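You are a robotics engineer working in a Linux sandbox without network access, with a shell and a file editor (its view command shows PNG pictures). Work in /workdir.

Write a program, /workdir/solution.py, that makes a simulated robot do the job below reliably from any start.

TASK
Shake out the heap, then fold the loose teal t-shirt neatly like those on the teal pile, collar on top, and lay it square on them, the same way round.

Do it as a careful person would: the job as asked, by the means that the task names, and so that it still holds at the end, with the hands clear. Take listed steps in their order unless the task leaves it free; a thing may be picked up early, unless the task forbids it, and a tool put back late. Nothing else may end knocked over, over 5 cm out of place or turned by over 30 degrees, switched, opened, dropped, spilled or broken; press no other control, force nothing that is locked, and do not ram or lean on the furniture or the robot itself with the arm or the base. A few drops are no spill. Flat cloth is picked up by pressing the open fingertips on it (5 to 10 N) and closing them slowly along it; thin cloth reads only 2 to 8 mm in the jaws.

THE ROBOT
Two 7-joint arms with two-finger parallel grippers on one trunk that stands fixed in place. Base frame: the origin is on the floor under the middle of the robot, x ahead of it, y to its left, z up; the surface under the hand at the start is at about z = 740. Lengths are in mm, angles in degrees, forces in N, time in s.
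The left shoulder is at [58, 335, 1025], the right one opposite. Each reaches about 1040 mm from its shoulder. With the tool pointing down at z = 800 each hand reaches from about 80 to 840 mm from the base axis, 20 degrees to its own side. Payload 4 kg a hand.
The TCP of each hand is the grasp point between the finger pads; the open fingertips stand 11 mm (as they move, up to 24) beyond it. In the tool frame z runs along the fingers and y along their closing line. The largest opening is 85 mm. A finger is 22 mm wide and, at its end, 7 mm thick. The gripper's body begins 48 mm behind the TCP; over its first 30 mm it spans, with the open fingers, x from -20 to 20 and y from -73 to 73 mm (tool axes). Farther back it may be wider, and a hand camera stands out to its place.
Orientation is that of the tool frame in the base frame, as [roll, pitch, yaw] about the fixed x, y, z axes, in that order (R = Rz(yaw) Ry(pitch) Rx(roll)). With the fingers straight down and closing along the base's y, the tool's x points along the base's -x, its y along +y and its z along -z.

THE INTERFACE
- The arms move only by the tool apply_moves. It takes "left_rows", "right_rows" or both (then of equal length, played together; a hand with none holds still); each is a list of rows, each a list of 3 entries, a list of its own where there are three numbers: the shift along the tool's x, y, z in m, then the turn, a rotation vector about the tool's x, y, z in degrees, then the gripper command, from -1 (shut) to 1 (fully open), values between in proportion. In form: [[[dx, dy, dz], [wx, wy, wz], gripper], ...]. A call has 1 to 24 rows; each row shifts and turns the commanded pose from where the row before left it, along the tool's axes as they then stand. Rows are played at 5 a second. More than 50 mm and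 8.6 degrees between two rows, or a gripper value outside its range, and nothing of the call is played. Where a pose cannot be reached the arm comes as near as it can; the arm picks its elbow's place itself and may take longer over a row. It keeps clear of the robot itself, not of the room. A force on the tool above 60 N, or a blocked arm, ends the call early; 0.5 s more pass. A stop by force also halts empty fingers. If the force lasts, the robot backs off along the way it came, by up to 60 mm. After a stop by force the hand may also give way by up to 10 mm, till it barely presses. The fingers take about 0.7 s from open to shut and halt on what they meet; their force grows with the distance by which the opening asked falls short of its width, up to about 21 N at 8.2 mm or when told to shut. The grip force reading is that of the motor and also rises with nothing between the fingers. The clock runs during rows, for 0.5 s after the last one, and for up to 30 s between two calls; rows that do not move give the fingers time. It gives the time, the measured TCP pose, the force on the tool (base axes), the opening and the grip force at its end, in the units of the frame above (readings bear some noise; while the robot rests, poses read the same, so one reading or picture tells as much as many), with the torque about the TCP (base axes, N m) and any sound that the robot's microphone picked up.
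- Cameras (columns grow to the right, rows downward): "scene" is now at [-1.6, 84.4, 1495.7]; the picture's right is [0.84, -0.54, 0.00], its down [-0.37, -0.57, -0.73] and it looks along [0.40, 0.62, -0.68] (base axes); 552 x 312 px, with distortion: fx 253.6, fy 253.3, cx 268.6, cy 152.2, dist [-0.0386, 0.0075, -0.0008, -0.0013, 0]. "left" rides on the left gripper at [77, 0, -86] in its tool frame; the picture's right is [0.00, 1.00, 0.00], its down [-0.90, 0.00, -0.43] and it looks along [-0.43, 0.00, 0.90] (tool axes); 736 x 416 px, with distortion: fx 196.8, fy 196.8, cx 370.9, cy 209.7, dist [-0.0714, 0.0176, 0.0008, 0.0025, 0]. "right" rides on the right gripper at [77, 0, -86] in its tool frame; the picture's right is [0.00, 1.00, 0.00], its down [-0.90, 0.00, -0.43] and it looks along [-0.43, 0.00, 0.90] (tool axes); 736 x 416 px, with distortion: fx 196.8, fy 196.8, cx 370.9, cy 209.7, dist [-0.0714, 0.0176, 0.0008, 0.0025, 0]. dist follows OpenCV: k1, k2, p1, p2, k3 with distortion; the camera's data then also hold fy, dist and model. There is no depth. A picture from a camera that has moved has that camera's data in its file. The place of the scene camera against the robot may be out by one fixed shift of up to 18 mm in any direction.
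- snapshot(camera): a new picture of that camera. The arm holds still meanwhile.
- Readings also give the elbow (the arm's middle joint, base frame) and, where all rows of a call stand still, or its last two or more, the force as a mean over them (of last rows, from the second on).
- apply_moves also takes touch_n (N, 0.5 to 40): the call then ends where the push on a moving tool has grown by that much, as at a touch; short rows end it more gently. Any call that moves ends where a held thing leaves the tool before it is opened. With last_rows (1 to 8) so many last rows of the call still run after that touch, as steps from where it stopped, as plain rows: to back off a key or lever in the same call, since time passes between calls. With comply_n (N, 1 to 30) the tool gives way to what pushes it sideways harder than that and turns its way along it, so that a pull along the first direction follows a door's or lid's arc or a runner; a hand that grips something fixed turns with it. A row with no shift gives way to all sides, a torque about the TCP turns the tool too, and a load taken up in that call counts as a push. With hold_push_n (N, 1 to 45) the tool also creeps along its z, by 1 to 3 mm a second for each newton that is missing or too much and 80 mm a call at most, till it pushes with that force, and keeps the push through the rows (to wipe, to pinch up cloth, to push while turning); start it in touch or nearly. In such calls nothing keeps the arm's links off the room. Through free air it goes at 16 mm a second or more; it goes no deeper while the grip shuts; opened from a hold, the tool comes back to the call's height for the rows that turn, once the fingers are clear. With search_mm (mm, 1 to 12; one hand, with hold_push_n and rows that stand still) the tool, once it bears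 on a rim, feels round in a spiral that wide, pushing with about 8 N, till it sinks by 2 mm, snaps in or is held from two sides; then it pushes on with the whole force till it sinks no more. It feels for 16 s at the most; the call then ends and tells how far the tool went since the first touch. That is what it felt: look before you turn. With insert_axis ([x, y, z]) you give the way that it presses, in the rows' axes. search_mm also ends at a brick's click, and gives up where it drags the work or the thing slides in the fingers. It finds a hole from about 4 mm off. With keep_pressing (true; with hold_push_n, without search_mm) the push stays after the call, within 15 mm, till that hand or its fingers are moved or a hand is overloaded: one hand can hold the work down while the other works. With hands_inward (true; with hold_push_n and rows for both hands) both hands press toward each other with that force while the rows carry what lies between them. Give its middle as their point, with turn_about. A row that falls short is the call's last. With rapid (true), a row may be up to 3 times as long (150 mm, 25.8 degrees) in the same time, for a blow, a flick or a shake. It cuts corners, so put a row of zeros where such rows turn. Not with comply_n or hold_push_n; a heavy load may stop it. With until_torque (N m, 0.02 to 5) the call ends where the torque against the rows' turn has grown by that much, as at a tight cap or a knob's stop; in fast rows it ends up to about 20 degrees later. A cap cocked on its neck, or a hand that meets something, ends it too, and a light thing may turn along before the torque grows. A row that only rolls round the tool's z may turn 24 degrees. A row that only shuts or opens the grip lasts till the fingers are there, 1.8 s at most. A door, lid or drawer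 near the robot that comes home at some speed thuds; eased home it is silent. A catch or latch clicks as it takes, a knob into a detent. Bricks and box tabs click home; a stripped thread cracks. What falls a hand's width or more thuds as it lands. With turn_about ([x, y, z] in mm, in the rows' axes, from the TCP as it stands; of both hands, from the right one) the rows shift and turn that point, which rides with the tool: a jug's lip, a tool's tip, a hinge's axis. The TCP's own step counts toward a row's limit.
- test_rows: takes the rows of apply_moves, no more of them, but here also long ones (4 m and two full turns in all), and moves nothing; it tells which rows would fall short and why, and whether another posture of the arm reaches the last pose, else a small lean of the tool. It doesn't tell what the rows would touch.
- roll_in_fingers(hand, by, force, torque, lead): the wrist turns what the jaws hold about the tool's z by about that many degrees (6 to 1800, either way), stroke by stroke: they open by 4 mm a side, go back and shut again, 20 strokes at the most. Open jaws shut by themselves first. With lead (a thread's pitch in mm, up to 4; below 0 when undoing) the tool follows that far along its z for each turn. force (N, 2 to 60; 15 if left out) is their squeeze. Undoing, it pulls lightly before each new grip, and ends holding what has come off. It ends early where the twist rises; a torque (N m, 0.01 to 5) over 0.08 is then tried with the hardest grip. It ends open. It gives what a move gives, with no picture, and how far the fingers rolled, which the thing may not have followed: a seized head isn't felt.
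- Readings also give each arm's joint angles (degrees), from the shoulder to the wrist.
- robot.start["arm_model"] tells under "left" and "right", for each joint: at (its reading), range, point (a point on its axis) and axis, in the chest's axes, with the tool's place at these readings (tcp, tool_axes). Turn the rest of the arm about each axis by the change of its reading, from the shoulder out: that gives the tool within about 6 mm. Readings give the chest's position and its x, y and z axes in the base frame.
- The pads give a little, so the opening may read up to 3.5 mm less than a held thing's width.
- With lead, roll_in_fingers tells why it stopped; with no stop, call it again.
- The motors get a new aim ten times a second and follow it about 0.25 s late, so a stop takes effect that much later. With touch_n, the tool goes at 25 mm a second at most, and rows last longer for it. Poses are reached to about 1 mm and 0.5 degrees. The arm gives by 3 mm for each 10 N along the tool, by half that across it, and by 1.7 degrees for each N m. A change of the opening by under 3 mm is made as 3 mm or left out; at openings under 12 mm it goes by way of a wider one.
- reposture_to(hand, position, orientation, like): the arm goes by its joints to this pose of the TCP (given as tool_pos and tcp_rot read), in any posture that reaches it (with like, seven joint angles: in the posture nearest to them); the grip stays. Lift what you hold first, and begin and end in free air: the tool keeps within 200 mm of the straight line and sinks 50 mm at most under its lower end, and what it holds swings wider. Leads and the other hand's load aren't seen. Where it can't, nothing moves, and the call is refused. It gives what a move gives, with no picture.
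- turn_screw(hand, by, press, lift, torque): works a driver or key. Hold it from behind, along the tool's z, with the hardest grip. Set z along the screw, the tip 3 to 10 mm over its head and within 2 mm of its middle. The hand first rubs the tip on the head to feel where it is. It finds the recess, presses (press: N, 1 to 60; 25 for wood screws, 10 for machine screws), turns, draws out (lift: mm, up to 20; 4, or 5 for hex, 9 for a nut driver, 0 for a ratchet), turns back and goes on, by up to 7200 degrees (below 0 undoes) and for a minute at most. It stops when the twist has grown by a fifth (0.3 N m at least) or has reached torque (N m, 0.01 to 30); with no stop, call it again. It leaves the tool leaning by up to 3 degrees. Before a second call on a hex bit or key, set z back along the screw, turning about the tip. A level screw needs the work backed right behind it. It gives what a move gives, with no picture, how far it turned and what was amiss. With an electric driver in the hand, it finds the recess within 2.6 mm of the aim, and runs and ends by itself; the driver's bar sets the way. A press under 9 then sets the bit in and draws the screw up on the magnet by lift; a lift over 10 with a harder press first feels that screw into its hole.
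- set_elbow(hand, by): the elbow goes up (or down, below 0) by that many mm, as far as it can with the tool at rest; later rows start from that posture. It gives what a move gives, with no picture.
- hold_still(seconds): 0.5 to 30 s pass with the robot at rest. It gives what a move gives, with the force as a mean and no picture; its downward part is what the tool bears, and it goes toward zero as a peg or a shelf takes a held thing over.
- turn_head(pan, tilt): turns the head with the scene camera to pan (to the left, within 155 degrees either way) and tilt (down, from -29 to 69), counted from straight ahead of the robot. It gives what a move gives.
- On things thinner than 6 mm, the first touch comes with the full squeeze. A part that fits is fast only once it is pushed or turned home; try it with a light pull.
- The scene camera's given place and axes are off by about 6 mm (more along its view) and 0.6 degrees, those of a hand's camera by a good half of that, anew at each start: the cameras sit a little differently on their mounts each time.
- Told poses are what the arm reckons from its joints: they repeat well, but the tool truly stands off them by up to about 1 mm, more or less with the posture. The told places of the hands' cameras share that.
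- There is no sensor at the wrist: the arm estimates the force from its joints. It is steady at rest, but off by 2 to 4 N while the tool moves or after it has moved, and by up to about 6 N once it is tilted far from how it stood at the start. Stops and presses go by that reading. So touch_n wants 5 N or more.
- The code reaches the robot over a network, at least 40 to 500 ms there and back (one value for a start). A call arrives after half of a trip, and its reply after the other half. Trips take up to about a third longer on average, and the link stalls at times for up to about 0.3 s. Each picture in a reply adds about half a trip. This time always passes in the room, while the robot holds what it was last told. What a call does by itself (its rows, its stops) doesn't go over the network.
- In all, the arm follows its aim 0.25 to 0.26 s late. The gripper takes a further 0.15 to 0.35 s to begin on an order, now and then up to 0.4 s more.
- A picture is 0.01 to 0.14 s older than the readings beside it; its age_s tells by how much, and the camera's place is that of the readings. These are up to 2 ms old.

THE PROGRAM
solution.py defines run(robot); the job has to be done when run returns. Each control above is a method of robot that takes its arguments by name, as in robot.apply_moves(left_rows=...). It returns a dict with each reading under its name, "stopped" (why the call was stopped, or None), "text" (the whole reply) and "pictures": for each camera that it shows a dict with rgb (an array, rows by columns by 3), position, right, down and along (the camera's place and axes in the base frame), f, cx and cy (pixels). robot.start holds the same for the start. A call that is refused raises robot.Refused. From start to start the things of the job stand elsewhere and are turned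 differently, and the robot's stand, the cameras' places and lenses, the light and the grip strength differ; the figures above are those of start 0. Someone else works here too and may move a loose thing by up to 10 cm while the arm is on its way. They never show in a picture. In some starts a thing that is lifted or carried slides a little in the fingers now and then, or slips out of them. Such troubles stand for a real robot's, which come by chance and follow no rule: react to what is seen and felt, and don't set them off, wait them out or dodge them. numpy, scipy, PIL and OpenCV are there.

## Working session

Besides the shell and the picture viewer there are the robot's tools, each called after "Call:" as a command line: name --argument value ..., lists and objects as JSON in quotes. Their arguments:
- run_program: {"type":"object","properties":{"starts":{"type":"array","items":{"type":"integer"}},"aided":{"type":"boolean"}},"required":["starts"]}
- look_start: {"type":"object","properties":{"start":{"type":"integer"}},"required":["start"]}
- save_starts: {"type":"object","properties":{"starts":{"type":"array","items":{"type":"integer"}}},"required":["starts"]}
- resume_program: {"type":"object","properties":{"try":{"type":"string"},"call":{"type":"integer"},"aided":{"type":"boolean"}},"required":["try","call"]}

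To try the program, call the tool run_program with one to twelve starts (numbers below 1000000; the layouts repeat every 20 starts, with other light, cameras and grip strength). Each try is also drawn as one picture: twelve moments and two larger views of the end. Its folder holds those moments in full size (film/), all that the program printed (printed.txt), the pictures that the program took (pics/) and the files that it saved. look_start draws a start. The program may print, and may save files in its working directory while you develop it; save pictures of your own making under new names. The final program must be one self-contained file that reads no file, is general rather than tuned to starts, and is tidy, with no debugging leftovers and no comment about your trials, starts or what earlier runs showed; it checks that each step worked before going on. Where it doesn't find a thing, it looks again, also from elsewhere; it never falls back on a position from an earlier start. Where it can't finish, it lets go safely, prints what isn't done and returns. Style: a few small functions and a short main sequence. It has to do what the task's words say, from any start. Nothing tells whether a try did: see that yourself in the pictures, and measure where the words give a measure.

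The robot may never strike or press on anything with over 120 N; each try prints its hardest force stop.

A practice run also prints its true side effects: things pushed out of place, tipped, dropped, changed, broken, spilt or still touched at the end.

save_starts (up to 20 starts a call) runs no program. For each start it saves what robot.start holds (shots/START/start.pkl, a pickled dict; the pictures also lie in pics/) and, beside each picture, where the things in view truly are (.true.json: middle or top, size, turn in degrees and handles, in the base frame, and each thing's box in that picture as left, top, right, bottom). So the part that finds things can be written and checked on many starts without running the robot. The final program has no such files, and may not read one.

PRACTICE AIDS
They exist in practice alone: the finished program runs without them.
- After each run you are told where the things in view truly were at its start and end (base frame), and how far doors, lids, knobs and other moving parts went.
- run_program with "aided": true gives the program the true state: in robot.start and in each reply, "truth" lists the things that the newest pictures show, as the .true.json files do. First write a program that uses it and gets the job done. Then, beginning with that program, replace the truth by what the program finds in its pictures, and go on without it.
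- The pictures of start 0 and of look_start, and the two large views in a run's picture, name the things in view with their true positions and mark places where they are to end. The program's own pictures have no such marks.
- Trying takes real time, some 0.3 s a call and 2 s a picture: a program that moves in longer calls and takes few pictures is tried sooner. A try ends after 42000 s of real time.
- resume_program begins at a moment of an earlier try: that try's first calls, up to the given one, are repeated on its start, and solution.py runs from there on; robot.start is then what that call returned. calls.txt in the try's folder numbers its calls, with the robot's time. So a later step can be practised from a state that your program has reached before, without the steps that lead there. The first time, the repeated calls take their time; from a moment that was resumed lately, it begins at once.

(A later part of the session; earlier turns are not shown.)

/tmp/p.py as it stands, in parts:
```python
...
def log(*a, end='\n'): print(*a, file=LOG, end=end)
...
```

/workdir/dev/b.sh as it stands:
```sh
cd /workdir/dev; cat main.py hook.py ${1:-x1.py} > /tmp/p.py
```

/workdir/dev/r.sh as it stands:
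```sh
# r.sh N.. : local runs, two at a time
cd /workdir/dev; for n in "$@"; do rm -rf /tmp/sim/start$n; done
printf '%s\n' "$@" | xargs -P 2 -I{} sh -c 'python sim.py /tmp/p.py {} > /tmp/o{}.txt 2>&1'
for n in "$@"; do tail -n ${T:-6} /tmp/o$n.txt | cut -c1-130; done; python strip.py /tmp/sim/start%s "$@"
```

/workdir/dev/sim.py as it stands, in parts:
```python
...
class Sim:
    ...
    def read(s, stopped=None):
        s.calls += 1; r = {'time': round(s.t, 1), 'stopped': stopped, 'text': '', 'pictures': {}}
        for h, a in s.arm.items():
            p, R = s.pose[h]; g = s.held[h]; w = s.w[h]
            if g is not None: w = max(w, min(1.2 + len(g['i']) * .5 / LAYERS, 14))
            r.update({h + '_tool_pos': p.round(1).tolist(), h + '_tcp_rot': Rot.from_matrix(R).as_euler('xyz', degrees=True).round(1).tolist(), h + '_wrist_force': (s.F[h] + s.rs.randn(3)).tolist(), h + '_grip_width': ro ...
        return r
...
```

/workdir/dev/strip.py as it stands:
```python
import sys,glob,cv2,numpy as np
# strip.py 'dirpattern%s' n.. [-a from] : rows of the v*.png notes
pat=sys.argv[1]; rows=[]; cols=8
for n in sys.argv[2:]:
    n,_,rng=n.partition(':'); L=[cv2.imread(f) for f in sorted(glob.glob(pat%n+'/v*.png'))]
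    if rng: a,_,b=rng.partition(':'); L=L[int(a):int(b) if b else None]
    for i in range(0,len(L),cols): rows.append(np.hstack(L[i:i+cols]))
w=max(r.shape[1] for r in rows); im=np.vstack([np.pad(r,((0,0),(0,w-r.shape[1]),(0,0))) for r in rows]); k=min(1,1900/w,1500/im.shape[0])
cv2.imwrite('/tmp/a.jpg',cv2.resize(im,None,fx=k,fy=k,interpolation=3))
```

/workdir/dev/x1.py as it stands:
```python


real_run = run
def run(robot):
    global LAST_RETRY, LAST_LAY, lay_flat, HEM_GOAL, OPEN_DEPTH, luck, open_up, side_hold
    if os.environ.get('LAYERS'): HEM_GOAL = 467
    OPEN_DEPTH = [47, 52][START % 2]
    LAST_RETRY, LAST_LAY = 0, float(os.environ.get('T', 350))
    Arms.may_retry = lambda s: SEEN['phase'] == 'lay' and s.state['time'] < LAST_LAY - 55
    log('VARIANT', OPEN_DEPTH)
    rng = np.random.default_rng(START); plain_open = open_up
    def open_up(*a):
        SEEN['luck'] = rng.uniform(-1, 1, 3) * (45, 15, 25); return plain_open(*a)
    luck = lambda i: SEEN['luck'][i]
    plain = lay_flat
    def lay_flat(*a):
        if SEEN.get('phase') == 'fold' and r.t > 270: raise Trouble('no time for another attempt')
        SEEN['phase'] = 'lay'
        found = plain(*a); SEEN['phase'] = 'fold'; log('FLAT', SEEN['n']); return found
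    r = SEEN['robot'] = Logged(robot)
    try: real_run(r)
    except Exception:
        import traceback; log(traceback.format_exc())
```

View /tmp/a.jpg

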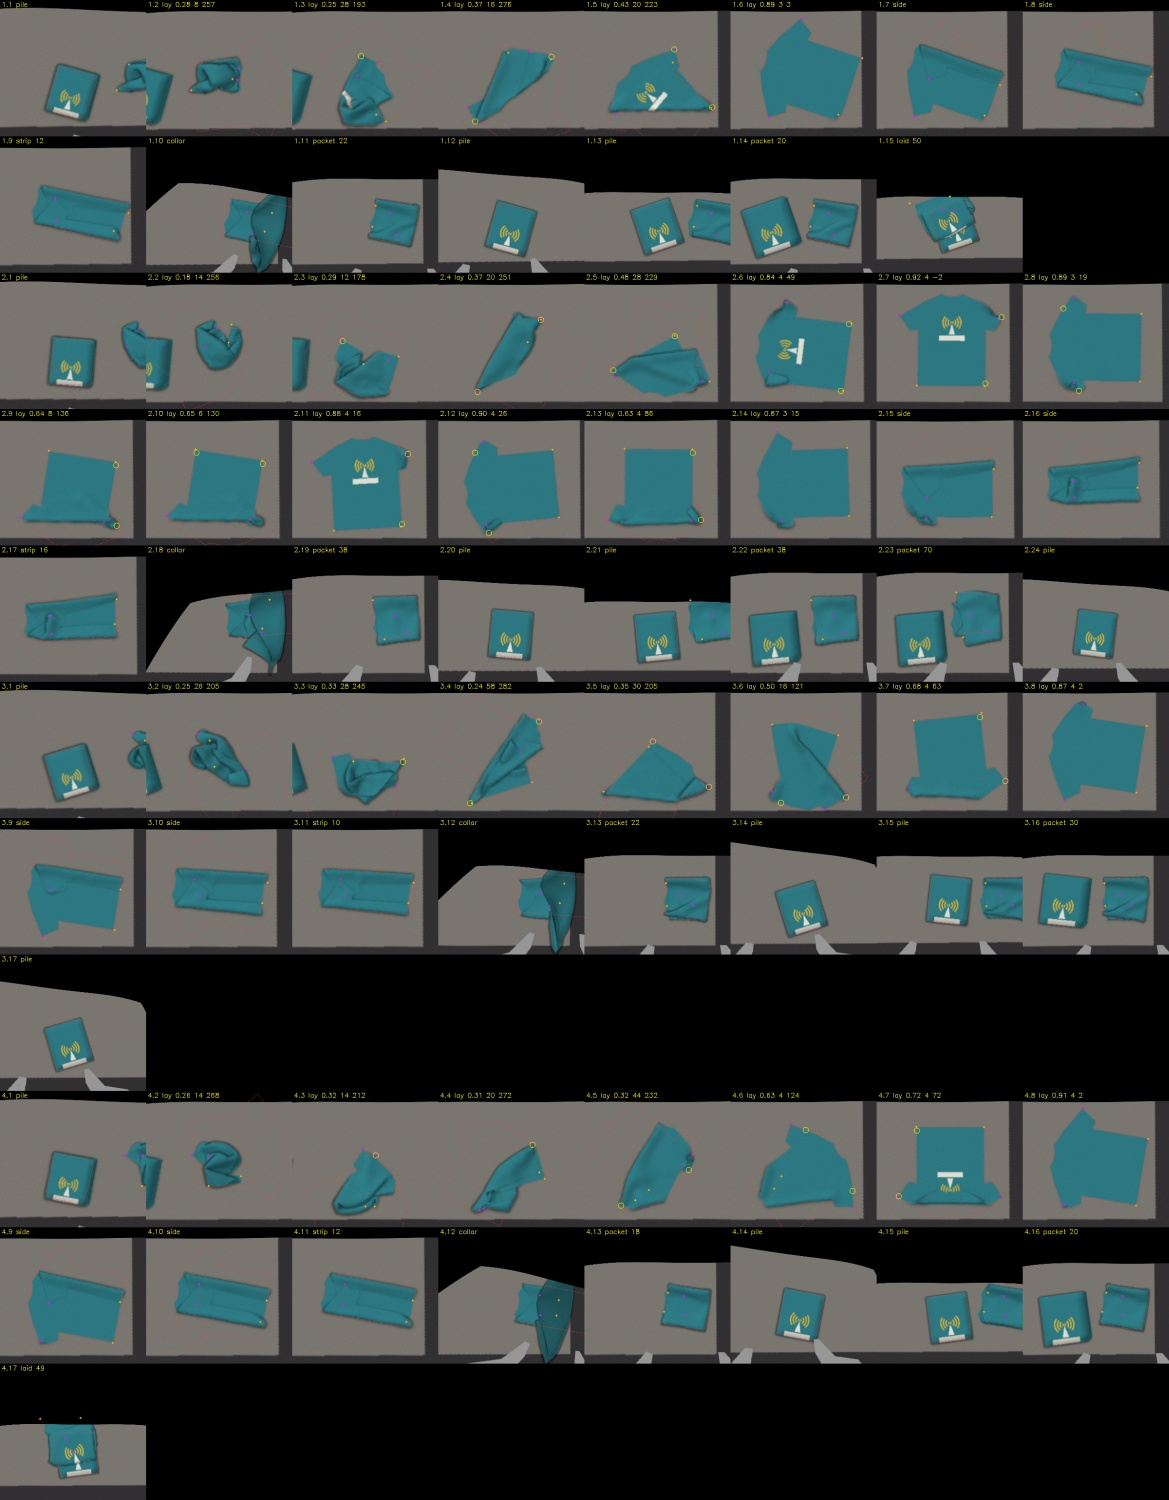

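```bash
cd /workdir/dev; for n in 1 2 3 4; do echo == $n; grep -E '^##|Trace|Error|NOTE' /tmp/sim/start$n/log.txt | grep -v 'release  ' | cut -c1-150; done
```

```text
== 1
## pile 456 826 -20  z=33.00 error=36.79
## lay 420 586 -82  score=0.28 out=8.00 short=257.27 yoke=257.27 area=36068.75 up=0.00
## hold heap  [] score=0.36
## lay 725 503 -148  score=0.25 out=27.97 short=192.76 yoke=192.76 area=63468.75 up=0.00
## hold tip  ['635 438'] score=0.32
## lay 657 189 169  score=0.37 out=16.00 short=275.82 yoke=275.82 area=71312.50 up=0.00
## hold ends  ['300 480', '632 88'] score=0.37
## lay 231 20 49  score=0.43 out=20.00 short=223.18 yoke=64.31 area=97468.75 up=1.00
## hold corner  ['670 120', '372 -75'] score=0.43
## lay 463 -48 72  score=0.89 out=2.80 short=2.80 yoke=-2.00 area=171518.75 up=0.00
## side 463 -48 72  z=5.00
## side 463 -48 72  z=5.00
## strip 482 -66 78  z=5.00 out=12.00 width=197.03 hemwidth=200.15 hem=2.97
## collar 435 -284 78  z=6.00 along=-23.90 across=21.13 width=198.46
## packet 484 53 77  z=12.00 out=21.58 length=237.26 width=221.84
## pile 454 822 -16  z=33.00 error=17.58
## pile 466 347 18  z=33.00 error=17.60
## packet 484 52 78  z=12.00 out=20.00 length=238.04 width=222.05
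## release dropped  [] area=75.00
## release off  [] short=49.93 aside=1.80
## release off  [] short=24.53 aside=-4.08
## laid 466 347 18  z=55.00 out=49.50 top=53.38 middle=14.66
== 2
## pile 471 789 -1  z=33.00 error=33.97
## lay 643 727 -128  score=0.18 out=14.00 short=255.58 yoke=227.12 area=41318.75 up=0.00
## hold heap  [] score=0.25
## lay 421 244 72  score=0.29 out=12.00 short=178.24 yoke=178.24 area=64668.75 up=0.00
## hold tip  ['572 512'] score=0.34
## lay 250 315 -28  score=0.37 out=19.58 short=251.15 yoke=251.15 area=57850.00 up=0.00
## hold ends  ['312 460', '682 135'] score=0.43
## lay 761 130 171  score=0.48 out=28.00 short=228.61 yoke=22.40 area=92937.50 up=0.00
## hold corner  ['598 105', '422 420'] score=0.48
## lay 490 -33 84  score=0.84 out=4.00 short=49.15 yoke=49.15 area=166162.50 up=1.00
## hold hem 335  ['319 4', '662 -39'] score=0.84 shrink=1.00 cost=1.46
## lay 343 185 0  score=0.92 out=4.00 short=-2.00 yoke=-2.00 area=173181.25 up=1.00
## hold side 350  ['695 -72', '356 12'] score=0.92 shrink=1.00 cost=26.45
## lay 537 -5 89  score=0.89 out=2.80 short=19.18 yoke=19.18 area=171412.50 up=0.00
## hold top 455  ['740 392', '318 312'] score=0.89 shrink=1.00 cost=15.27
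## lay 678 143 171  score=0.64 out=8.00 short=136.00 yoke=136.00 area=128181.25 up=0.00
## hold side 350  ['325 -30', '636 -25'] score=0.64 shrink=1.00 cost=10.42
## release thin  [] w=0.00
## release thin  [] w=0.00
## lay 687 142 171  score=0.65 out=6.00 short=130.36 yoke=130.36 area=129556.25 up=0.00
## hold hem 335  ['701 312', '644 -28'] score=0.65 shrink=1.00 cost=2.25
## lay 310 183 4  score=0.88 out=4.00 short=15.98 yoke=15.98 area=171418.75 up=1.00
## hold side 350  ['692 -20', '334 11'] score=0.88 shrink=1.00 cost=4.90
## lay 539 8 96  score=0.90 out=4.00 short=25.59 yoke=25.59 area=169631.25 up=0.00
## hold top 455  ['700 425', '288 355'] score=0.90 shrink=1.00 cost=16.34
## lay 715 187 -180  score=0.63 out=4.00 short=86.00 yoke=86.00 area=144450.00 up=0.00
## hold side 350  ['355 -30', '701 12'] score=0.63 shrink=1.00 cost=19.47
## lay 549 -3 92  score=0.87 out=2.80 short=15.18 yoke=15.18 area=170587.50 up=0.00
## release thin  [] w=0.00
## side 549 -3 92  z=5.00
## side 549 -3 92  z=5.00
## strip 563 -7 94  z=5.00 out=15.59 width=188.25 hemwidth=217.60 hem=3.20
## collar 585 -293 94  z=6.00 along=-20.75 across=11.50 width=175.28
## packet 561 39 94  z=12.00 out=37.97 length=239.04 width=248.44
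## pile 472 800 -7  z=33.00 error=20.40
## pile 458 327 6  z=33.00 error=17.19
## packet 559 40 94  z=12.00 out=38.00 length=238.47 width=250.28
## release dropped  [] area=2575.00
## packet 581 57 90  z=12.00 out=70.00 length=250.16 width=282.61
## release dropped  [] area=0.00
## release off  [] short=64.23 aside=44.07
## pile 476 806 -7  z=55.00 error=15.59
== 3
## pile 463 863 15  z=33.00 error=40.00
## lay 493 116 102  score=0.25 out=26.00 short=205.33 yoke=205.33 area=47868.75 up=0.00
## hold heap  [] score=0.33
## lay 334 271 85  score=0.33 out=27.97 short=245.27 yoke=245.27 area=57962.50 up=0.00
## hold tip  ['512 230'] score=0.36
## lay 721 599 -124  score=0.24 out=58.33 short=281.94 yoke=37.99 area=76437.50 up=0.00
## hold ends  ['300 510', '720 158'] score=0.32
## lay 160 339 -24  score=0.35 out=30.00 short=204.91 yoke=111.84 area=93237.50 up=0.00
## hold corner  ['618 218', '385 -70'] score=0.36
## lay 734 193 -169  score=0.50 out=16.00 short=121.43 yoke=121.43 area=126975.00 up=0.00
## hold top 400  ['302 310', '330 -25'] score=0.50 shrink=1.00 cost=20.49
## lay 740 208 -174  score=0.68 out=4.00 short=63.12 yoke=63.12 area=156606.25 up=0.00
## hold side 350  ['415 -92', '744 38'] score=0.68 shrink=1.00 cost=105.84
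## lay 523 -24 81  score=0.87 out=4.00 short=2.00 yoke=2.00 area=170812.50 up=0.00
## side 523 -24 81  z=5.00
## side 523 -24 81  z=5.00
## strip 531 -38 85  z=5.00 out=10.00 width=196.60 hemwidth=210.90 hem=5.60
## collar 509 -292 85  z=6.00 along=-23.88 across=27.54 width=194.24
## packet 510 45 89  z=12.00 out=21.97 length=239.78 width=228.08
## pile 463 856 17  z=33.00 error=17.58
## pile 508 337 -6  z=33.00 error=16.39
## packet 506 46 84  z=12.00 out=30.39 length=240.16 width=238.20
## release dropped  [] area=0.00
## release off  [] short=66.33 aside=-6.94
## pile 466 867 17  z=55.00 error=16.80
== 4
## pile 477 864 -13  z=33.00 error=37.58
## lay 597 560 -82  score=0.26 out=14.00 short=267.51 yoke=267.51 area=40943.75 up=0.00
## hold heap  [] score=0.32
## lay 256 617 -72  score=0.32 out=14.39 short=211.51 yoke=211.51 area=60325.00 up=0.00
## hold tip  ['592 302'] score=0.32
## lay 315 547 -30  score=0.31 out=19.58 short=272.11 yoke=272.11 area=61506.25 up=0.00
## hold tip  ['648 225'] score=0.36
## lay 747 556 -135  score=0.32 out=44.00 short=232.48 yoke=41.54 area=95943.75 up=0.00
## hold corner  ['518 158', '335 505'] score=0.36
## lay 319 377 -52  score=0.63 out=4.00 short=124.24 yoke=-2.00 area=139412.50 up=0.00
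## hold top 400  ['722 182', '410 -58'] score=0.63 shrink=1.00 cost=3.79
## lay 738 189 -180  score=0.72 out=4.00 short=72.00 yoke=72.00 area=153868.75 up=1.00
## hold side 350  ['382 455', '721 362'] score=0.72 shrink=1.00 cost=208.22
## lay 508 -44 80  score=0.91 out=4.00 short=2.00 yoke=2.00 area=172312.50 up=0.00
## side 508 -44 80  z=5.00
## side 508 -44 80  z=5.00
## strip 507 -49 79  z=5.00 out=12.00 width=204.43 hemwidth=200.82 hem=3.12
## collar 463 -286 79  z=6.00 along=-12.46 across=5.66 width=201.37
## packet 515 52 81  z=12.00 out=17.58 length=241.89 width=220.41
## pile 479 858 -11  z=33.00 error=16.39
## pile 464 340 8  z=33.00 error=16.39
## packet 514 53 80  z=12.00 out=20.00 length=242.17 width=221.85
## release dropped  [] area=0.00
## release off  [] short=51.59 aside=29.76
## release off  [] short=28.59 aside=-5.22
## laid 464 340 8  z=55.00 out=49.37 top=30.71 middle=7.97
```

```bash
cd /workdir/dev; cat ac2.py | head -40; for n in 1 2 3 4; do echo == $n; python ac2.py /tmp/sim/start$n/log.txt | tail -n 12; grep '!!' /tmp/o$n.txt | cut -c1-120; done
```

```text
import re,sys
from ac import gap
for f in sys.argv[1:]:
    q={}; out=[]
    for l in open(f):
        m=re.findall(r'\| ([LR]) .*? q ((?:-?\d+ ){7})',l)
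        for h,v in m: q[h]=list(map(float,v.split()))
        if m and len(q)==2:
            g=gap(q['L'],q['R'])[0]
            big=[x for x in g if x[1] not in('fing','cam') and x[2] not in ('fing','cam')][0]
            if g[0][0]<112 or big[0]<150: out.append('%s %s %s'%(l.split()[0],g[0],big))
    print(f); print('\n'.join(out))
== 1
c68 (105, 'hand', 'cam') (180, 'hand', 'hand')
c69 (102, 'hand', 'cam') (177, 'hand', 'hand')
c89 (98, 'fing', 'cam') (175, 'hand', 'hand')
c94 (99, 'fing', 'cam') (172, 'upper', 'fore')
c95 (109, 'hand', 'cam') (162, 'upper', 'fore')
c96 (112, 'hand', 'cam') (145, 'upper', 'fore')
c97 (115, 'hand', 'cam') (139, 'upper', 'fore')
c100 (107, 'hand', 'cam') (167, 'fore', 'fore')
c102 (103, 'hand', 'cam') (173, 'hand', 'hand')
c103 (105, 'fing', 'cam') (161, 'hand', 'hand')
c104 (110, 'hand', 'cam') (172, 'hand', 'hand')
c106 (104, 'hand', 'cam') (164, 'hand', 'hand')
  !! singularright t 129 call 63 [ 60.  26.  20. 125. -16.  11. -37.]
== 2
c191 (108, 'fing', 'cam') (182, 'hand', 'hand')
c193 (110, 'hand', 'cam') (161, 'fore', 'fore')
c197 (103, 'hand', 'cam') (175, 'hand', 'hand')
c199 (108, 'hand', 'cam') (181, 'fore', 'fore')
c209 (108, 'hand', 'cam') (178, 'hand', 'hand')
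c210 (109, 'hand', 'cam') (173, 'fore', 'fore')
c211 (107, 'hand', 'cam') (156, 'fore', 'fore')
c212 (106, 'hand', 'cam') (148, 'fore', 'fore')
c215 (106, 'hand', 'cam') (176, 'hand', 'hand')
c218 (108, 'fing', 'cam') (165, 'fore', 'fore')
c219 (110, 'hand', 'cam') (177, 'hand', 'hand')
c221 (106, 'hand', 'cam') (178, 'hand', 'hand')
  !! singularleft t 2 call 1 [ -30.   -0.    1.   96.    0.   84. -138.]
  !! singularright t 333 call 160 [ 43.  37.   7. 113. -26.  11. -10.]
== 3
/tmp/sim/start3/log.txt
c89 (107, 'hand', 'cam') (172, 'hand', 'hand')
c90 (108, 'hand', 'cam') (183, 'hand', 'hand')
c111 (109, 'fing', 'cam') (175, 'hand', 'hand')
c116 (109, 'fing', 'cam') (183, 'hand', 'hand')
c119 (107, 'hand', 'cam') (157, 'fore', 'fore')
c124 (111, 'hand', 'cam') (178, 'hand', 'hand')
c125 (111, 'hand', 'cam') (178, 'hand', 'hand')
c126 (106, 'hand', 'cam') (174, 'hand', 'hand')
  !! singularright t 178 call 84 [ 50.  35.  11. 119. -20.   8. -28.]
== 4
/tmp/sim/start4/log.txt
c90 (91, 'fing', 'cam') (158, 'hand', 'hand')
c91 (108, 'hand', 'cam') (176, 'hand', 'hand')
c111 (109, 'fing', 'cam') (172, 'hand', 'hand')
c116 (104, 'fing', 'cam') (172, 'fore', 'fore')
c117 (107, 'hand', 'cam') (163, 'fore', 'fore')
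c118 (104, 'hand', 'cam') (153, 'fore', 'fore')
c119 (108, 'hand', 'cam') (144, 'fore', 'fore')
c122 (111, 'hand', 'cam') (180, 'fore', 'fore')
c124 (105, 'hand', 'cam') (175, 'hand', 'hand')
c125 (107, 'fing', 'cam') (169, 'hand', 'hand')
c126 (110, 'hand', 'cam') (176, 'hand', 'hand')
  !! singularright t 174 call 85 [ 54.  33.  14. 123. -22.   5. -33.]
```

```bash
cd /workdir/dev; grep -h 'release off' ../runs/016_start*/log.txt; for s in 60 63 69 62; do grep -h '## laid' ../runs/016_start$s/log.txt; done; cat st3.py
```

```text
## release off  [] short=19.81 aside=-9.79
## release off  [] short=1.77 aside=-10.49
## release off  [] short=-40.64 aside=11.66
## release off  [] short=-56.01 aside=46.65
## release off  [] short=-57.17 aside=44.45
## release off  [] short=17.04 aside=-6.66
## release off  [] short=2.24 aside=-5.85
## release off  [] short=-63.33 aside=67.67
## release off  [] short=0.00 aside=0.00
## release off  [] short=nan aside=nan
## release off  [] short=95.43 aside=51.94
## release off  [] short=100.96 aside=27.52
## release off  [] short=67.21 aside=16.00
## release off  [] short=17.31 aside=-6.56
## release off  [] short=0.64 aside=-4.09
## laid 502 350 -20  z=55.00 out=19.98 top=2.85 middle=10.61
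## laid 506 359 -10  z=55.00 out=12.22 top=-4.56 middle=14.34
## laid 458 356 -1  z=55.00 out=17.25 top=1.44 middle=8.57
## laid 503 354 -22  z=55.00 out=22.95 top=-34.44 middle=10.32
# pooled table of side-1 lays: previous holds, state before, state after (truth based length)
import sys,re,glob,numpy as np,tv,pickle,os
m=tv.m; rows=[]
for run in ('013','014','015','016'):
  for d in sorted(glob.glob(f'../runs/{run}_start*')):
    s=d.split('start')[1]; E=tv.lays(run,s); k=0; seq=[]; par=''
    for l in open(d+'/log.txt'):
        if l.startswith('##') and not l.startswith(('## hold','## release')):
            e=E[k]; k+=1
            if e[1]=='lay':
                P=max(m.patches(tv.load(e[2]),3,most=520),key=lambda q:q.area); pose=np.array(list(map(float,l.split()[2:5])))
                o,sh=m.misfit(P,m.SHIRT,pose)[0],m.misfit(P,m.BODY,pose)[1]; y=m.misfit(P,m.BODY[m.BODY[:,0]>300],pose)[1]
                q=re.search(r"truth (\[.*?\]) neck (\S+ \S+)",e[3]); c=np.array([list(map(float,x.split()))[:2] for x in eval(q[1])+[q[2]]])
                seq.append(dict(out=o,short=sh,yoke=y,area=P.area,up=P.face_up,ang=pose[2],hold='',par='',len=np.linalg.norm(c[4]-c[:2].mean(0)),id=f'{run}:{s}.{e[0]}'))
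            elif e[1] in('side','smooth'): seq.append(None)
        elif l.startswith('## hold') and seq and seq[-1]: seq[-1]['hold']=' '.join(l.split()[2:4]).split(' [')[0].strip()
        elif l.startswith('## release side') and seq and seq[-1]: seq[-1]['par']=' '.join(re.findall(r'=(\S+)',l))
        elif l.startswith(('## release thin','## release press','## smooth')) and seq and seq[-1]: seq[-1]['hold']+='X'
    rows.append(seq)
pickle.dump(rows,open('/tmp/seq.pkl','wb'))
```

```bash
cd /workdir/dev; cat > /tmp/rt.py <<'E'
import re,glob,sys
for run in ('015','016'):
  for d in sorted(glob.glob(f'../runs/{run}_start*')):
    R=[(float(a),float(b),float(c)) for a,b,c in re.findall(r'real (\S+) dt (\S+) t (\S+)',open(d+'/log.txt').read())]
    out=[];acc=0
    for lo in range(0,500,100):
        x=[r for r in R if lo<=r[2]<lo+100]
        if x: out.append('%.0f'%(sum(r[0] for r in x)/max(sum(r[1] for r in x),1)))
    print(run,d[-2:],'t %.0f'%R[-1][2],'h %.1f'%(sum(r[0] for r in R)/3600),out)
E
python /tmp/rt.py; nproc
```

```text
015 48 t 394 h 3.9 ['51', '46', '29', '16']
015 49 t 378 h 4.0 ['51', '42', '24', '35']
015 50 t 472 h 4.3 ['53', '43', '32', '15', '19']
015 51 t 402 h 4.0 ['49', '46', '31', '17', '2']
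015 52 t 327 h 3.7 ['56', '41', '34', '15']
015 53 t 369 h 3.8 ['51', '41', '34', '17']
015 54 t 309 h 3.5 ['50', '43', '34', '16']
015 55 t 281 h 3.4 ['54', '41', '36']
015 56 t 436 h 4.1 ['51', '43', '31', '18', '18']
015 57 t 494 h 4.4 ['56', '42', '30', '17', '13']
015 58 t 454 h 4.2 ['54', '47', '26', '15', '17']
015 59 t 430 h 4.1 ['49', '46', '31', '16', '16']
016 60 t 337 h 2.4 ['28', '23', '24', '28']
016 61 t 336 h 2.5 ['30', '27', '23', '24']
016 62 t 309 h 2.2 ['28', '23', '26', '21']
016 63 t 433 h 2.8 ['28', '28', '22', '16', '17']
016 64 t 362 h 2.4 ['25', '28', '18', '22']
016 65 t 342 h 2.3 ['27', '25', '23', '21']
016 66 t 335 h 2.3 ['28', '26', '23', '19']
016 67 t 353 h 2.5 ['27', '26', '24', '23']
016 68 t 387 h 2.6 ['28', '25', '24', '20']
016 69 t 463 h 2.7 ['27', '27', '19', '16', '16']
016 70 t 360 h 2.5 ['28', '26', '23', '20']
016 71 t 354 h 2.4 ['26', '25', '20', '25']
2
```

```bash
cd /workdir/dev; LAYERS=1 FLAT=1 sh r.sh 6 7; for n in 6 7; do echo == $n; grep -E '^##|Trace|Error|NOTE' /tmp/sim/start$n/log.txt | grep -v 'release  ' | cut -c1-150; done
```

```text
  !! singularright t 57 call 30 [ 38.  36.   5. 115. -32.  11.   2.]
Not done: the shirt does not lie neatly on the pile
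== start 6 sim 184 awake 77 real 39
  !! singularright t 48 call 25 [ 39.  36.   5. 115. -32.  11.   2.]
Not done: the shirt does not lie neatly on the pile
== start 7 sim 162 awake 74 real 39
== 6
## pile 483 755 24  z=33.00 error=31.58
## lay 548 -24 91  score=0.89 out=2.80 short=2.80 yoke=2.00 area=171687.50 up=0.00
## release thin  [] w=0.00
## side 548 -24 91  z=5.00
## side 548 -24 91  z=5.00
## strip 570 -36 96  z=5.00 out=19.18 width=213.81 hemwidth=226.32 hem=5.94
## release thin  [] w=1.70
## collar 596 -292 96  z=6.00 along=-2.56 across=59.96 width=209.97
## packet 495 57 98  z=12.00 out=100.00 length=254.70 width=318.08
## pile 479 761 21  z=33.00 error=16.39
## pile 509 348 -13  z=33.00 error=17.99
## packet 497 57 98  z=12.00 out=96.00 length=252.78 width=313.80
## release thin  [] w=2.20
## packet 494 55 100  z=12.00 out=104.00 length=263.06 width=320.29
## release dropped  [] area=0.00
## release off  [] short=24.16 aside=-19.36
## release off  [] short=33.92 aside=0.50
## laid 509 348 -13  z=55.00 out=46.05 top=53.42 middle=29.59
== 7
## pile 510 740 31  z=33.00 error=23.58
## lay 549 -25 90  score=0.90 out=2.80 short=2.00 yoke=-2.00 area=171893.75 up=0.00
## side 549 -25 90  z=5.00
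## side 549 -25 90  z=5.00
## strip 557 -32 94  z=5.00 out=10.79 width=205.68 hemwidth=205.57 hem=4.67
## collar 576 -293 94  z=6.00 along=-23.87 across=14.93 width=207.70
## packet 542 44 95  z=12.00 out=31.18 length=239.11 width=236.53
## pile 505 745 28  z=33.00 error=21.60
## pile 572 334 -8  z=33.00 error=17.99
## packet 544 44 96  z=12.00 out=32.79 length=241.86 width=236.12
## release dropped  [] area=3050.00
## packet 554 41 93  z=12.00 out=38.00 length=240.14 width=247.29
## release dropped  [] area=0.00
## release off  [] short=44.90 aside=1.93
## release off  [] short=87.46 aside=3.85
## pile 507 755 28  z=55.00 error=16.79
```

```bash
cd /workdir/dev; sh b.sh; cp /tmp/p.py ../solution.py; cp main.py main_r017.py; cp x1.py x1_r017.py
```

```text
(no output)
```

Call:
run_program --starts '[72,73,74,75,76,77,78,79,80,81,82,83]' --aided true

```text
start 72: the program ran to its end; ended at 312 s after 136 calls; force stops 0; side effects: none; picture: runs/017_start72/film.png
truly, at the start (base frame, mm): teal t-shirt middle [534.0, 451.0, 772.0], its own corners (two of the hem, then the upper outer ends) [[478.0, 482.0, 742.0], [544.0, 446.0, 741.0], [582.0, 341.0, 741.0], [464.0, 406.0, 741.0]], the middle of its top edge [541.0, 333.0, 744.0], 18% lying open; folded teal t-shirt middle [420.0, 824.0, 771.0], turned -91.0 degrees; folded teal t-shirt middle [429.0, 826.0, 750.0], turned -93.0 degrees
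truly, at the end (base frame, mm): teal t-shirt middle [430.0, 849.0, 792.0], its own corners (two of the hem, then the upper outer ends) [[534.0, 882.0, 790.0], [558.0, 813.0, 784.0], [441.0, 835.0, 798.0], [423.0, 824.0, 803.0]], the middle of its top edge [539.0, 839.0, 788.0], 27% lying open; folded teal t-shirt middle [412.0, 837.0, 771.0], turned -87.0 degrees; folded teal t-shirt middle [425.0, 837.0, 750.0], turned -89.0 degrees
The shirt lies folded on the pile.

start 73: the program ran to its end; ended at 311 s after 145 calls; force stops 0; side effects: none; picture: runs/017_start73/film.png
truly, at the start (base frame, mm): teal t-shirt middle [563.0, 440.0, 772.0], its own corners (two of the hem, then the upper outer ends) [[609.0, 486.0, 742.0], [555.0, 433.0, 741.0], [444.0, 426.0, 741.0], [540.0, 521.0, 741.0]], the middle of its top edge [448.0, 467.0, 744.0], 18% lying open; folded teal t-shirt middle [477.0, 779.0, 771.0], turned -101.0 degrees; folded teal t-shirt middle [487.0, 775.0, 750.0], turned -103.0 degrees
truly, at the end (base frame, mm): teal t-shirt middle [481.0, 791.0, 794.0], its own corners (two of the hem, then the upper outer ends) [[616.0, 819.0, 785.0], [595.0, 756.0, 797.0], [474.0, 818.0, 786.0], [470.0, 754.0, 798.0]], the middle of its top edge [576.0, 766.0, 795.0], 26% lying open; folded teal t-shirt middle [469.0, 790.0, 771.0], turned -98.0 degrees; folded teal t-shirt middle [478.0, 779.0, 750.0], turned -99.0 degrees
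The shirt lies folded on the pile.

start 74: the program ran to its end; ended at 471 s after 206 calls; force stops 0; side effects: none; picture: runs/017_start74/film.png
truly, at the start (base frame, mm): teal t-shirt middle [544.0, 416.0, 772.0], its own corners (two of the hem, then the upper outer ends) [[572.0, 358.0, 742.0], [540.0, 426.0, 741.0], [569.0, 533.0, 741.0], [628.0, 412.0, 741.0]], the middle of its top edge [607.0, 516.0, 744.0], 18% lying open; folded teal t-shirt middle [508.0, 717.0, 771.0], turned -58.0 degrees; folded teal t-shirt middle [513.0, 726.0, 750.0], turned -60.0 degrees
truly, at the end (base frame, mm): teal t-shirt middle [536.0, 31.0, 762.0], its own corners (two of the hem, then the upper outer ends) [[589.0, 118.0, 783.0], [513.0, 31.0, 797.0], [539.0, 51.0, 772.0], [525.0, 6.0, 758.0]], the middle of its top edge [464.0, -23.0, 796.0], 21% lying open; folded teal t-shirt middle [501.0, 721.0, 771.0], turned -55.0 degrees; folded teal t-shirt middle [508.0, 723.0, 750.0], turned -57.0 degrees
Not done: the shirt does not lie neatly on the pile

start 75: the program ran to its end; ended at 355 s after 165 calls; force stops 0; side effects: none; picture: runs/017_start75/film.png
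truly, at the start (base frame, mm): teal t-shirt middle [527.0, 441.0, 772.0], its own corners (two of the hem, then the upper outer ends) [[464.0, 431.0, 742.0], [538.0, 443.0, 741.0], [632.0, 384.0, 741.0], [499.0, 362.0, 741.0]], the middle of its top edge [605.0, 352.0, 744.0], 18% lying open; folded teal t-shirt middle [463.0, 717.0, 771.0], turned -90.0 degrees; folded teal t-shirt middle [472.0, 721.0, 750.0], turned -92.0 degrees
truly, at the end (base frame, mm): teal t-shirt middle [468.0, 730.0, 792.0], its own corners (two of the hem, then the upper outer ends) [[597.0, 771.0, 785.0], [596.0, 685.0, 787.0], [502.0, 731.0, 791.0], [449.0, 711.0, 800.0]], the middle of its top edge [580.0, 724.0, 795.0], 29% lying open; folded teal t-shirt middle [460.0, 724.0, 771.0], turned -87.0 degrees; folded teal t-shirt middle [471.0, 723.0, 750.0], turned -89.0 degrees
The shirt lies folded on the pile.

start 76: the program ran to its end; ended at 350 s after 138 calls; force stops 0; side effects: none; picture: runs/017_start76/film.png
truly, at the start (base frame, mm): teal t-shirt middle [526.0, 439.0, 772.0], its own corners (two of the hem, then the upper outer ends) [[465.0, 420.0, 742.0], [537.0, 442.0, 741.0], [639.0, 397.0, 741.0], [510.0, 356.0, 741.0]], the middle of its top edge [617.0, 362.0, 744.0], 18% lying open; folded teal t-shirt middle [514.0, 746.0, 771.0], turned -87.0 degrees; folded teal t-shirt middle [524.0, 752.0, 750.0], turned -90.0 degrees
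truly, at the end (base frame, mm): teal t-shirt middle [564.0, 238.0, 744.0], its own corners (two of the hem, then the upper outer ends) [[715.0, -30.0, 752.0], [386.0, 10.0, 741.0], [309.0, 375.0, 746.0], [833.0, 338.0, 748.0]], the middle of its top edge [570.0, 451.0, 742.0], 96% lying open; folded teal t-shirt middle [514.0, 746.0, 771.0], turned -87.0 degrees; folded teal t-shirt middle [524.0, 752.0, 750.0], turned -90.0 degrees
Not done: the shirt would not lie flat

start 77: the program ran to its end; ended at 427 s after 192 calls; force stops 0; side effects: none; picture: runs/017_start77/film.png
truly, at the start (base frame, mm): teal t-shirt middle [563.0, 429.0, 772.0], its own corners (two of the hem, then the upper outer ends) [[627.0, 438.0, 742.0], [552.0, 427.0, 741.0], [458.0, 487.0, 741.0], [591.0, 507.0, 741.0]], the middle of its top edge [485.0, 518.0, 744.0], 18% lying open; folded teal t-shirt middle [453.0, 721.0, 771.0], turned -93.0 degrees; folded teal t-shirt middle [462.0, 722.0, 750.0], turned -95.0 degrees
truly, at the end (base frame, mm): teal t-shirt middle [459.0, 731.0, 794.0], its own corners (two of the hem, then the upper outer ends) [[562.0, 778.0, 799.0], [585.0, 713.0, 780.0], [457.0, 753.0, 786.0], [454.0, 738.0, 796.0]], the middle of its top edge [565.0, 728.0, 788.0], 27% lying open; folded teal t-shirt middle [447.0, 731.0, 771.0], turned -91.0 degrees; folded teal t-shirt middle [455.0, 725.0, 750.0], turned -92.0 degrees
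The shirt lies folded on the pile.

start 78: the program ran to its end; ended at 472 s after 191 calls; force stops 0; side effects: none; picture: runs/017_start78/film.png
truly, at the start (base frame, mm): teal t-shirt middle [526.0, 439.0, 772.0], its own corners (two of the hem, then the upper outer ends) [[464.0, 422.0, 742.0], [537.0, 442.0, 741.0], [638.0, 394.0, 741.0], [508.0, 357.0, 741.0]], the middle of its top edge [614.0, 360.0, 744.0], 18% lying open
truly, at the end (base frame, mm): teal t-shirt middle [570.0, 69.0, 767.0], its own corners (two of the hem, then the upper outer ends) [[607.0, 96.0, 807.0], [484.0, 16.0, 774.0], [544.0, 61.0, 804.0], [517.0, 90.0, 770.0]], the middle of its top edge [567.0, 127.0, 814.0], 16% lying open; folded teal t-shirt middle [512.0, 877.0, 771.0], turned -62.0 degrees; folded teal t-shirt middle [519.0, 879.0, 750.0], turned -61.0 degrees
Not done: the shirt does not lie neatly on the pile

start 79: the program ran to its end; ended at 433 s after 187 calls; force stops 0; side effects: none; picture: runs/017_start79/film.png
truly, at the start (base frame, mm): teal t-shirt middle [542.0, 441.0, 770.0], its own corners (two of the hem, then the upper outer ends) [[532.0, 521.0, 742.0], [512.0, 440.0, 745.0], [459.0, 420.0, 741.0], [603.0, 526.0, 741.0]], the middle of its top edge [557.0, 341.0, 749.0], 17% lying open
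truly, at the end (base frame, mm): teal t-shirt middle [455.0, 753.0, 791.0], its own corners (two of the hem, then the upper outer ends) [[584.0, 823.0, 784.0], [585.0, 715.0, 772.0], [451.0, 796.0, 795.0], [424.0, 733.0, 790.0]], the middle of its top edge [560.0, 741.0, 786.0], 28% lying open; folded teal t-shirt middle [439.0, 749.0, 771.0], turned -91.0 degrees; folded teal t-shirt middle [448.0, 744.0, 750.0], turned -92.0 degrees
The shirt lies folded on the pile.

start 80: the program ran to its end; ended at 352 s after 135 calls; force stops 0; side effects: none; picture: runs/017_start80/film.png
truly, at the start (base frame, mm): teal t-shirt middle [551.0, 436.0, 770.0], its own corners (two of the hem, then the upper outer ends) [[631.0, 429.0, 742.0], [557.0, 466.0, 745.0], [549.0, 522.0, 741.0], [621.0, 358.0, 741.0]], the middle of its top edge [451.0, 444.0, 749.0], 17% lying open; folded teal t-shirt middle [480.0, 846.0, 771.0], turned -68.0 degrees; folded teal t-shirt middle [488.0, 856.0, 750.0], turned -71.0 degrees
truly, at the end (base frame, mm): teal t-shirt middle [563.0, 233.0, 744.0], its own corners (two of the hem, then the upper outer ends) [[715.0, 7.0, 742.0], [381.0, -1.0, 742.0], [307.0, 384.0, 750.0], [836.0, 316.0, 748.0]], the middle of its top edge [582.0, 443.0, 743.0], 94% lying open
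Not done: the shirt would not lie flat

start 81: the program ran to its end; ended at 362 s after 147 calls; force stops 0; side effects: none; picture: runs/017_start81/film.png
truly, at the start (base frame, mm): teal t-shirt middle [540.0, 439.0, 770.0], its own corners (two of the hem, then the upper outer ends) [[500.0, 509.0, 742.0], [512.0, 427.0, 745.0], [471.0, 388.0, 741.0], [564.0, 541.0, 741.0]], the middle of its top edge [592.0, 353.0, 749.0], 17% lying open; folded teal t-shirt middle [453.0, 820.0, 771.0], turned -106.0 degrees; folded teal t-shirt middle [462.0, 819.0, 750.0], turned -108.0 degrees
truly, at the end (base frame, mm): teal t-shirt middle [510.0, 181.0, 748.0], its own corners (two of the hem, then the upper outer ends) [[742.0, 365.0, 746.0], [752.0, 13.0, 752.0], [360.0, -49.0, 744.0], [350.0, 428.0, 741.0]], the middle of its top edge [460.0, 177.0, 756.0], 77% lying open; folded teal t-shirt middle [453.0, 820.0, 771.0], turned -106.0 degrees; folded teal t-shirt middle [462.0, 819.0, 750.0], turned -108.0 degrees
Not done: the shirt would not lie flat

start 82: the program ran to its end; ended at 424 s after 179 calls; force stops 0; side effects: none; picture: runs/017_start82/film.png
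truly, at the start (base frame, mm): teal t-shirt middle [542.0, 441.0, 770.0], its own corners (two of the hem, then the upper outer ends) [[532.0, 521.0, 742.0], [512.0, 440.0, 745.0], [458.0, 421.0, 741.0], [604.0, 526.0, 741.0]], the middle of its top edge [556.0, 341.0, 749.0], 17% lying open
truly, at the end (base frame, mm): teal t-shirt middle [525.0, 812.0, 794.0], its own corners (two of the hem, then the upper outer ends) [[609.0, 945.0, 792.0], [637.0, 845.0, 798.0], [526.0, 835.0, 791.0], [540.0, 800.0, 799.0]], the middle of its top edge [621.0, 859.0, 803.0], 28% lying open; folded teal t-shirt middle [507.0, 814.0, 771.0], turned -72.0 degrees; folded teal t-shirt middle [520.0, 814.0, 750.0], turned -73.0 degrees
The shirt lies folded on the pile.

start 83: the program ran to its end; ended at 500 s after 208 calls; force stops 0; side effects: none; picture: runs/017_start83/film.png
truly, at the start (base frame, mm): teal t-shirt middle [545.0, 429.0, 770.0], its own corners (two of the hem, then the upper outer ends) [[524.0, 351.0, 742.0], [574.0, 418.0, 745.0], [630.0, 416.0, 741.0], [456.0, 374.0, 741.0]], the middle of its top edge [571.0, 526.0, 749.0], 18% lying open; folded teal t-shirt middle [464.0, 852.0, 771.0], turned -73.0 degrees; folded teal t-shirt middle [474.0, 865.0, 750.0], turned -76.0 degrees
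truly, at the end (base frame, mm): teal t-shirt middle [475.0, 866.0, 792.0], its own corners (two of the hem, then the upper outer ends) [[580.0, 940.0, 778.0], [612.0, 857.0, 787.0], [505.0, 873.0, 794.0], [484.0, 903.0, 796.0]], the middle of its top edge [583.0, 873.0, 789.0], 28% lying open; folded teal t-shirt middle [462.0, 852.0, 771.0], turned -69.0 degrees; folded teal t-shirt middle [473.0, 848.0, 750.0], turned -70.0 degrees
The shirt lies folded on the pile.
```

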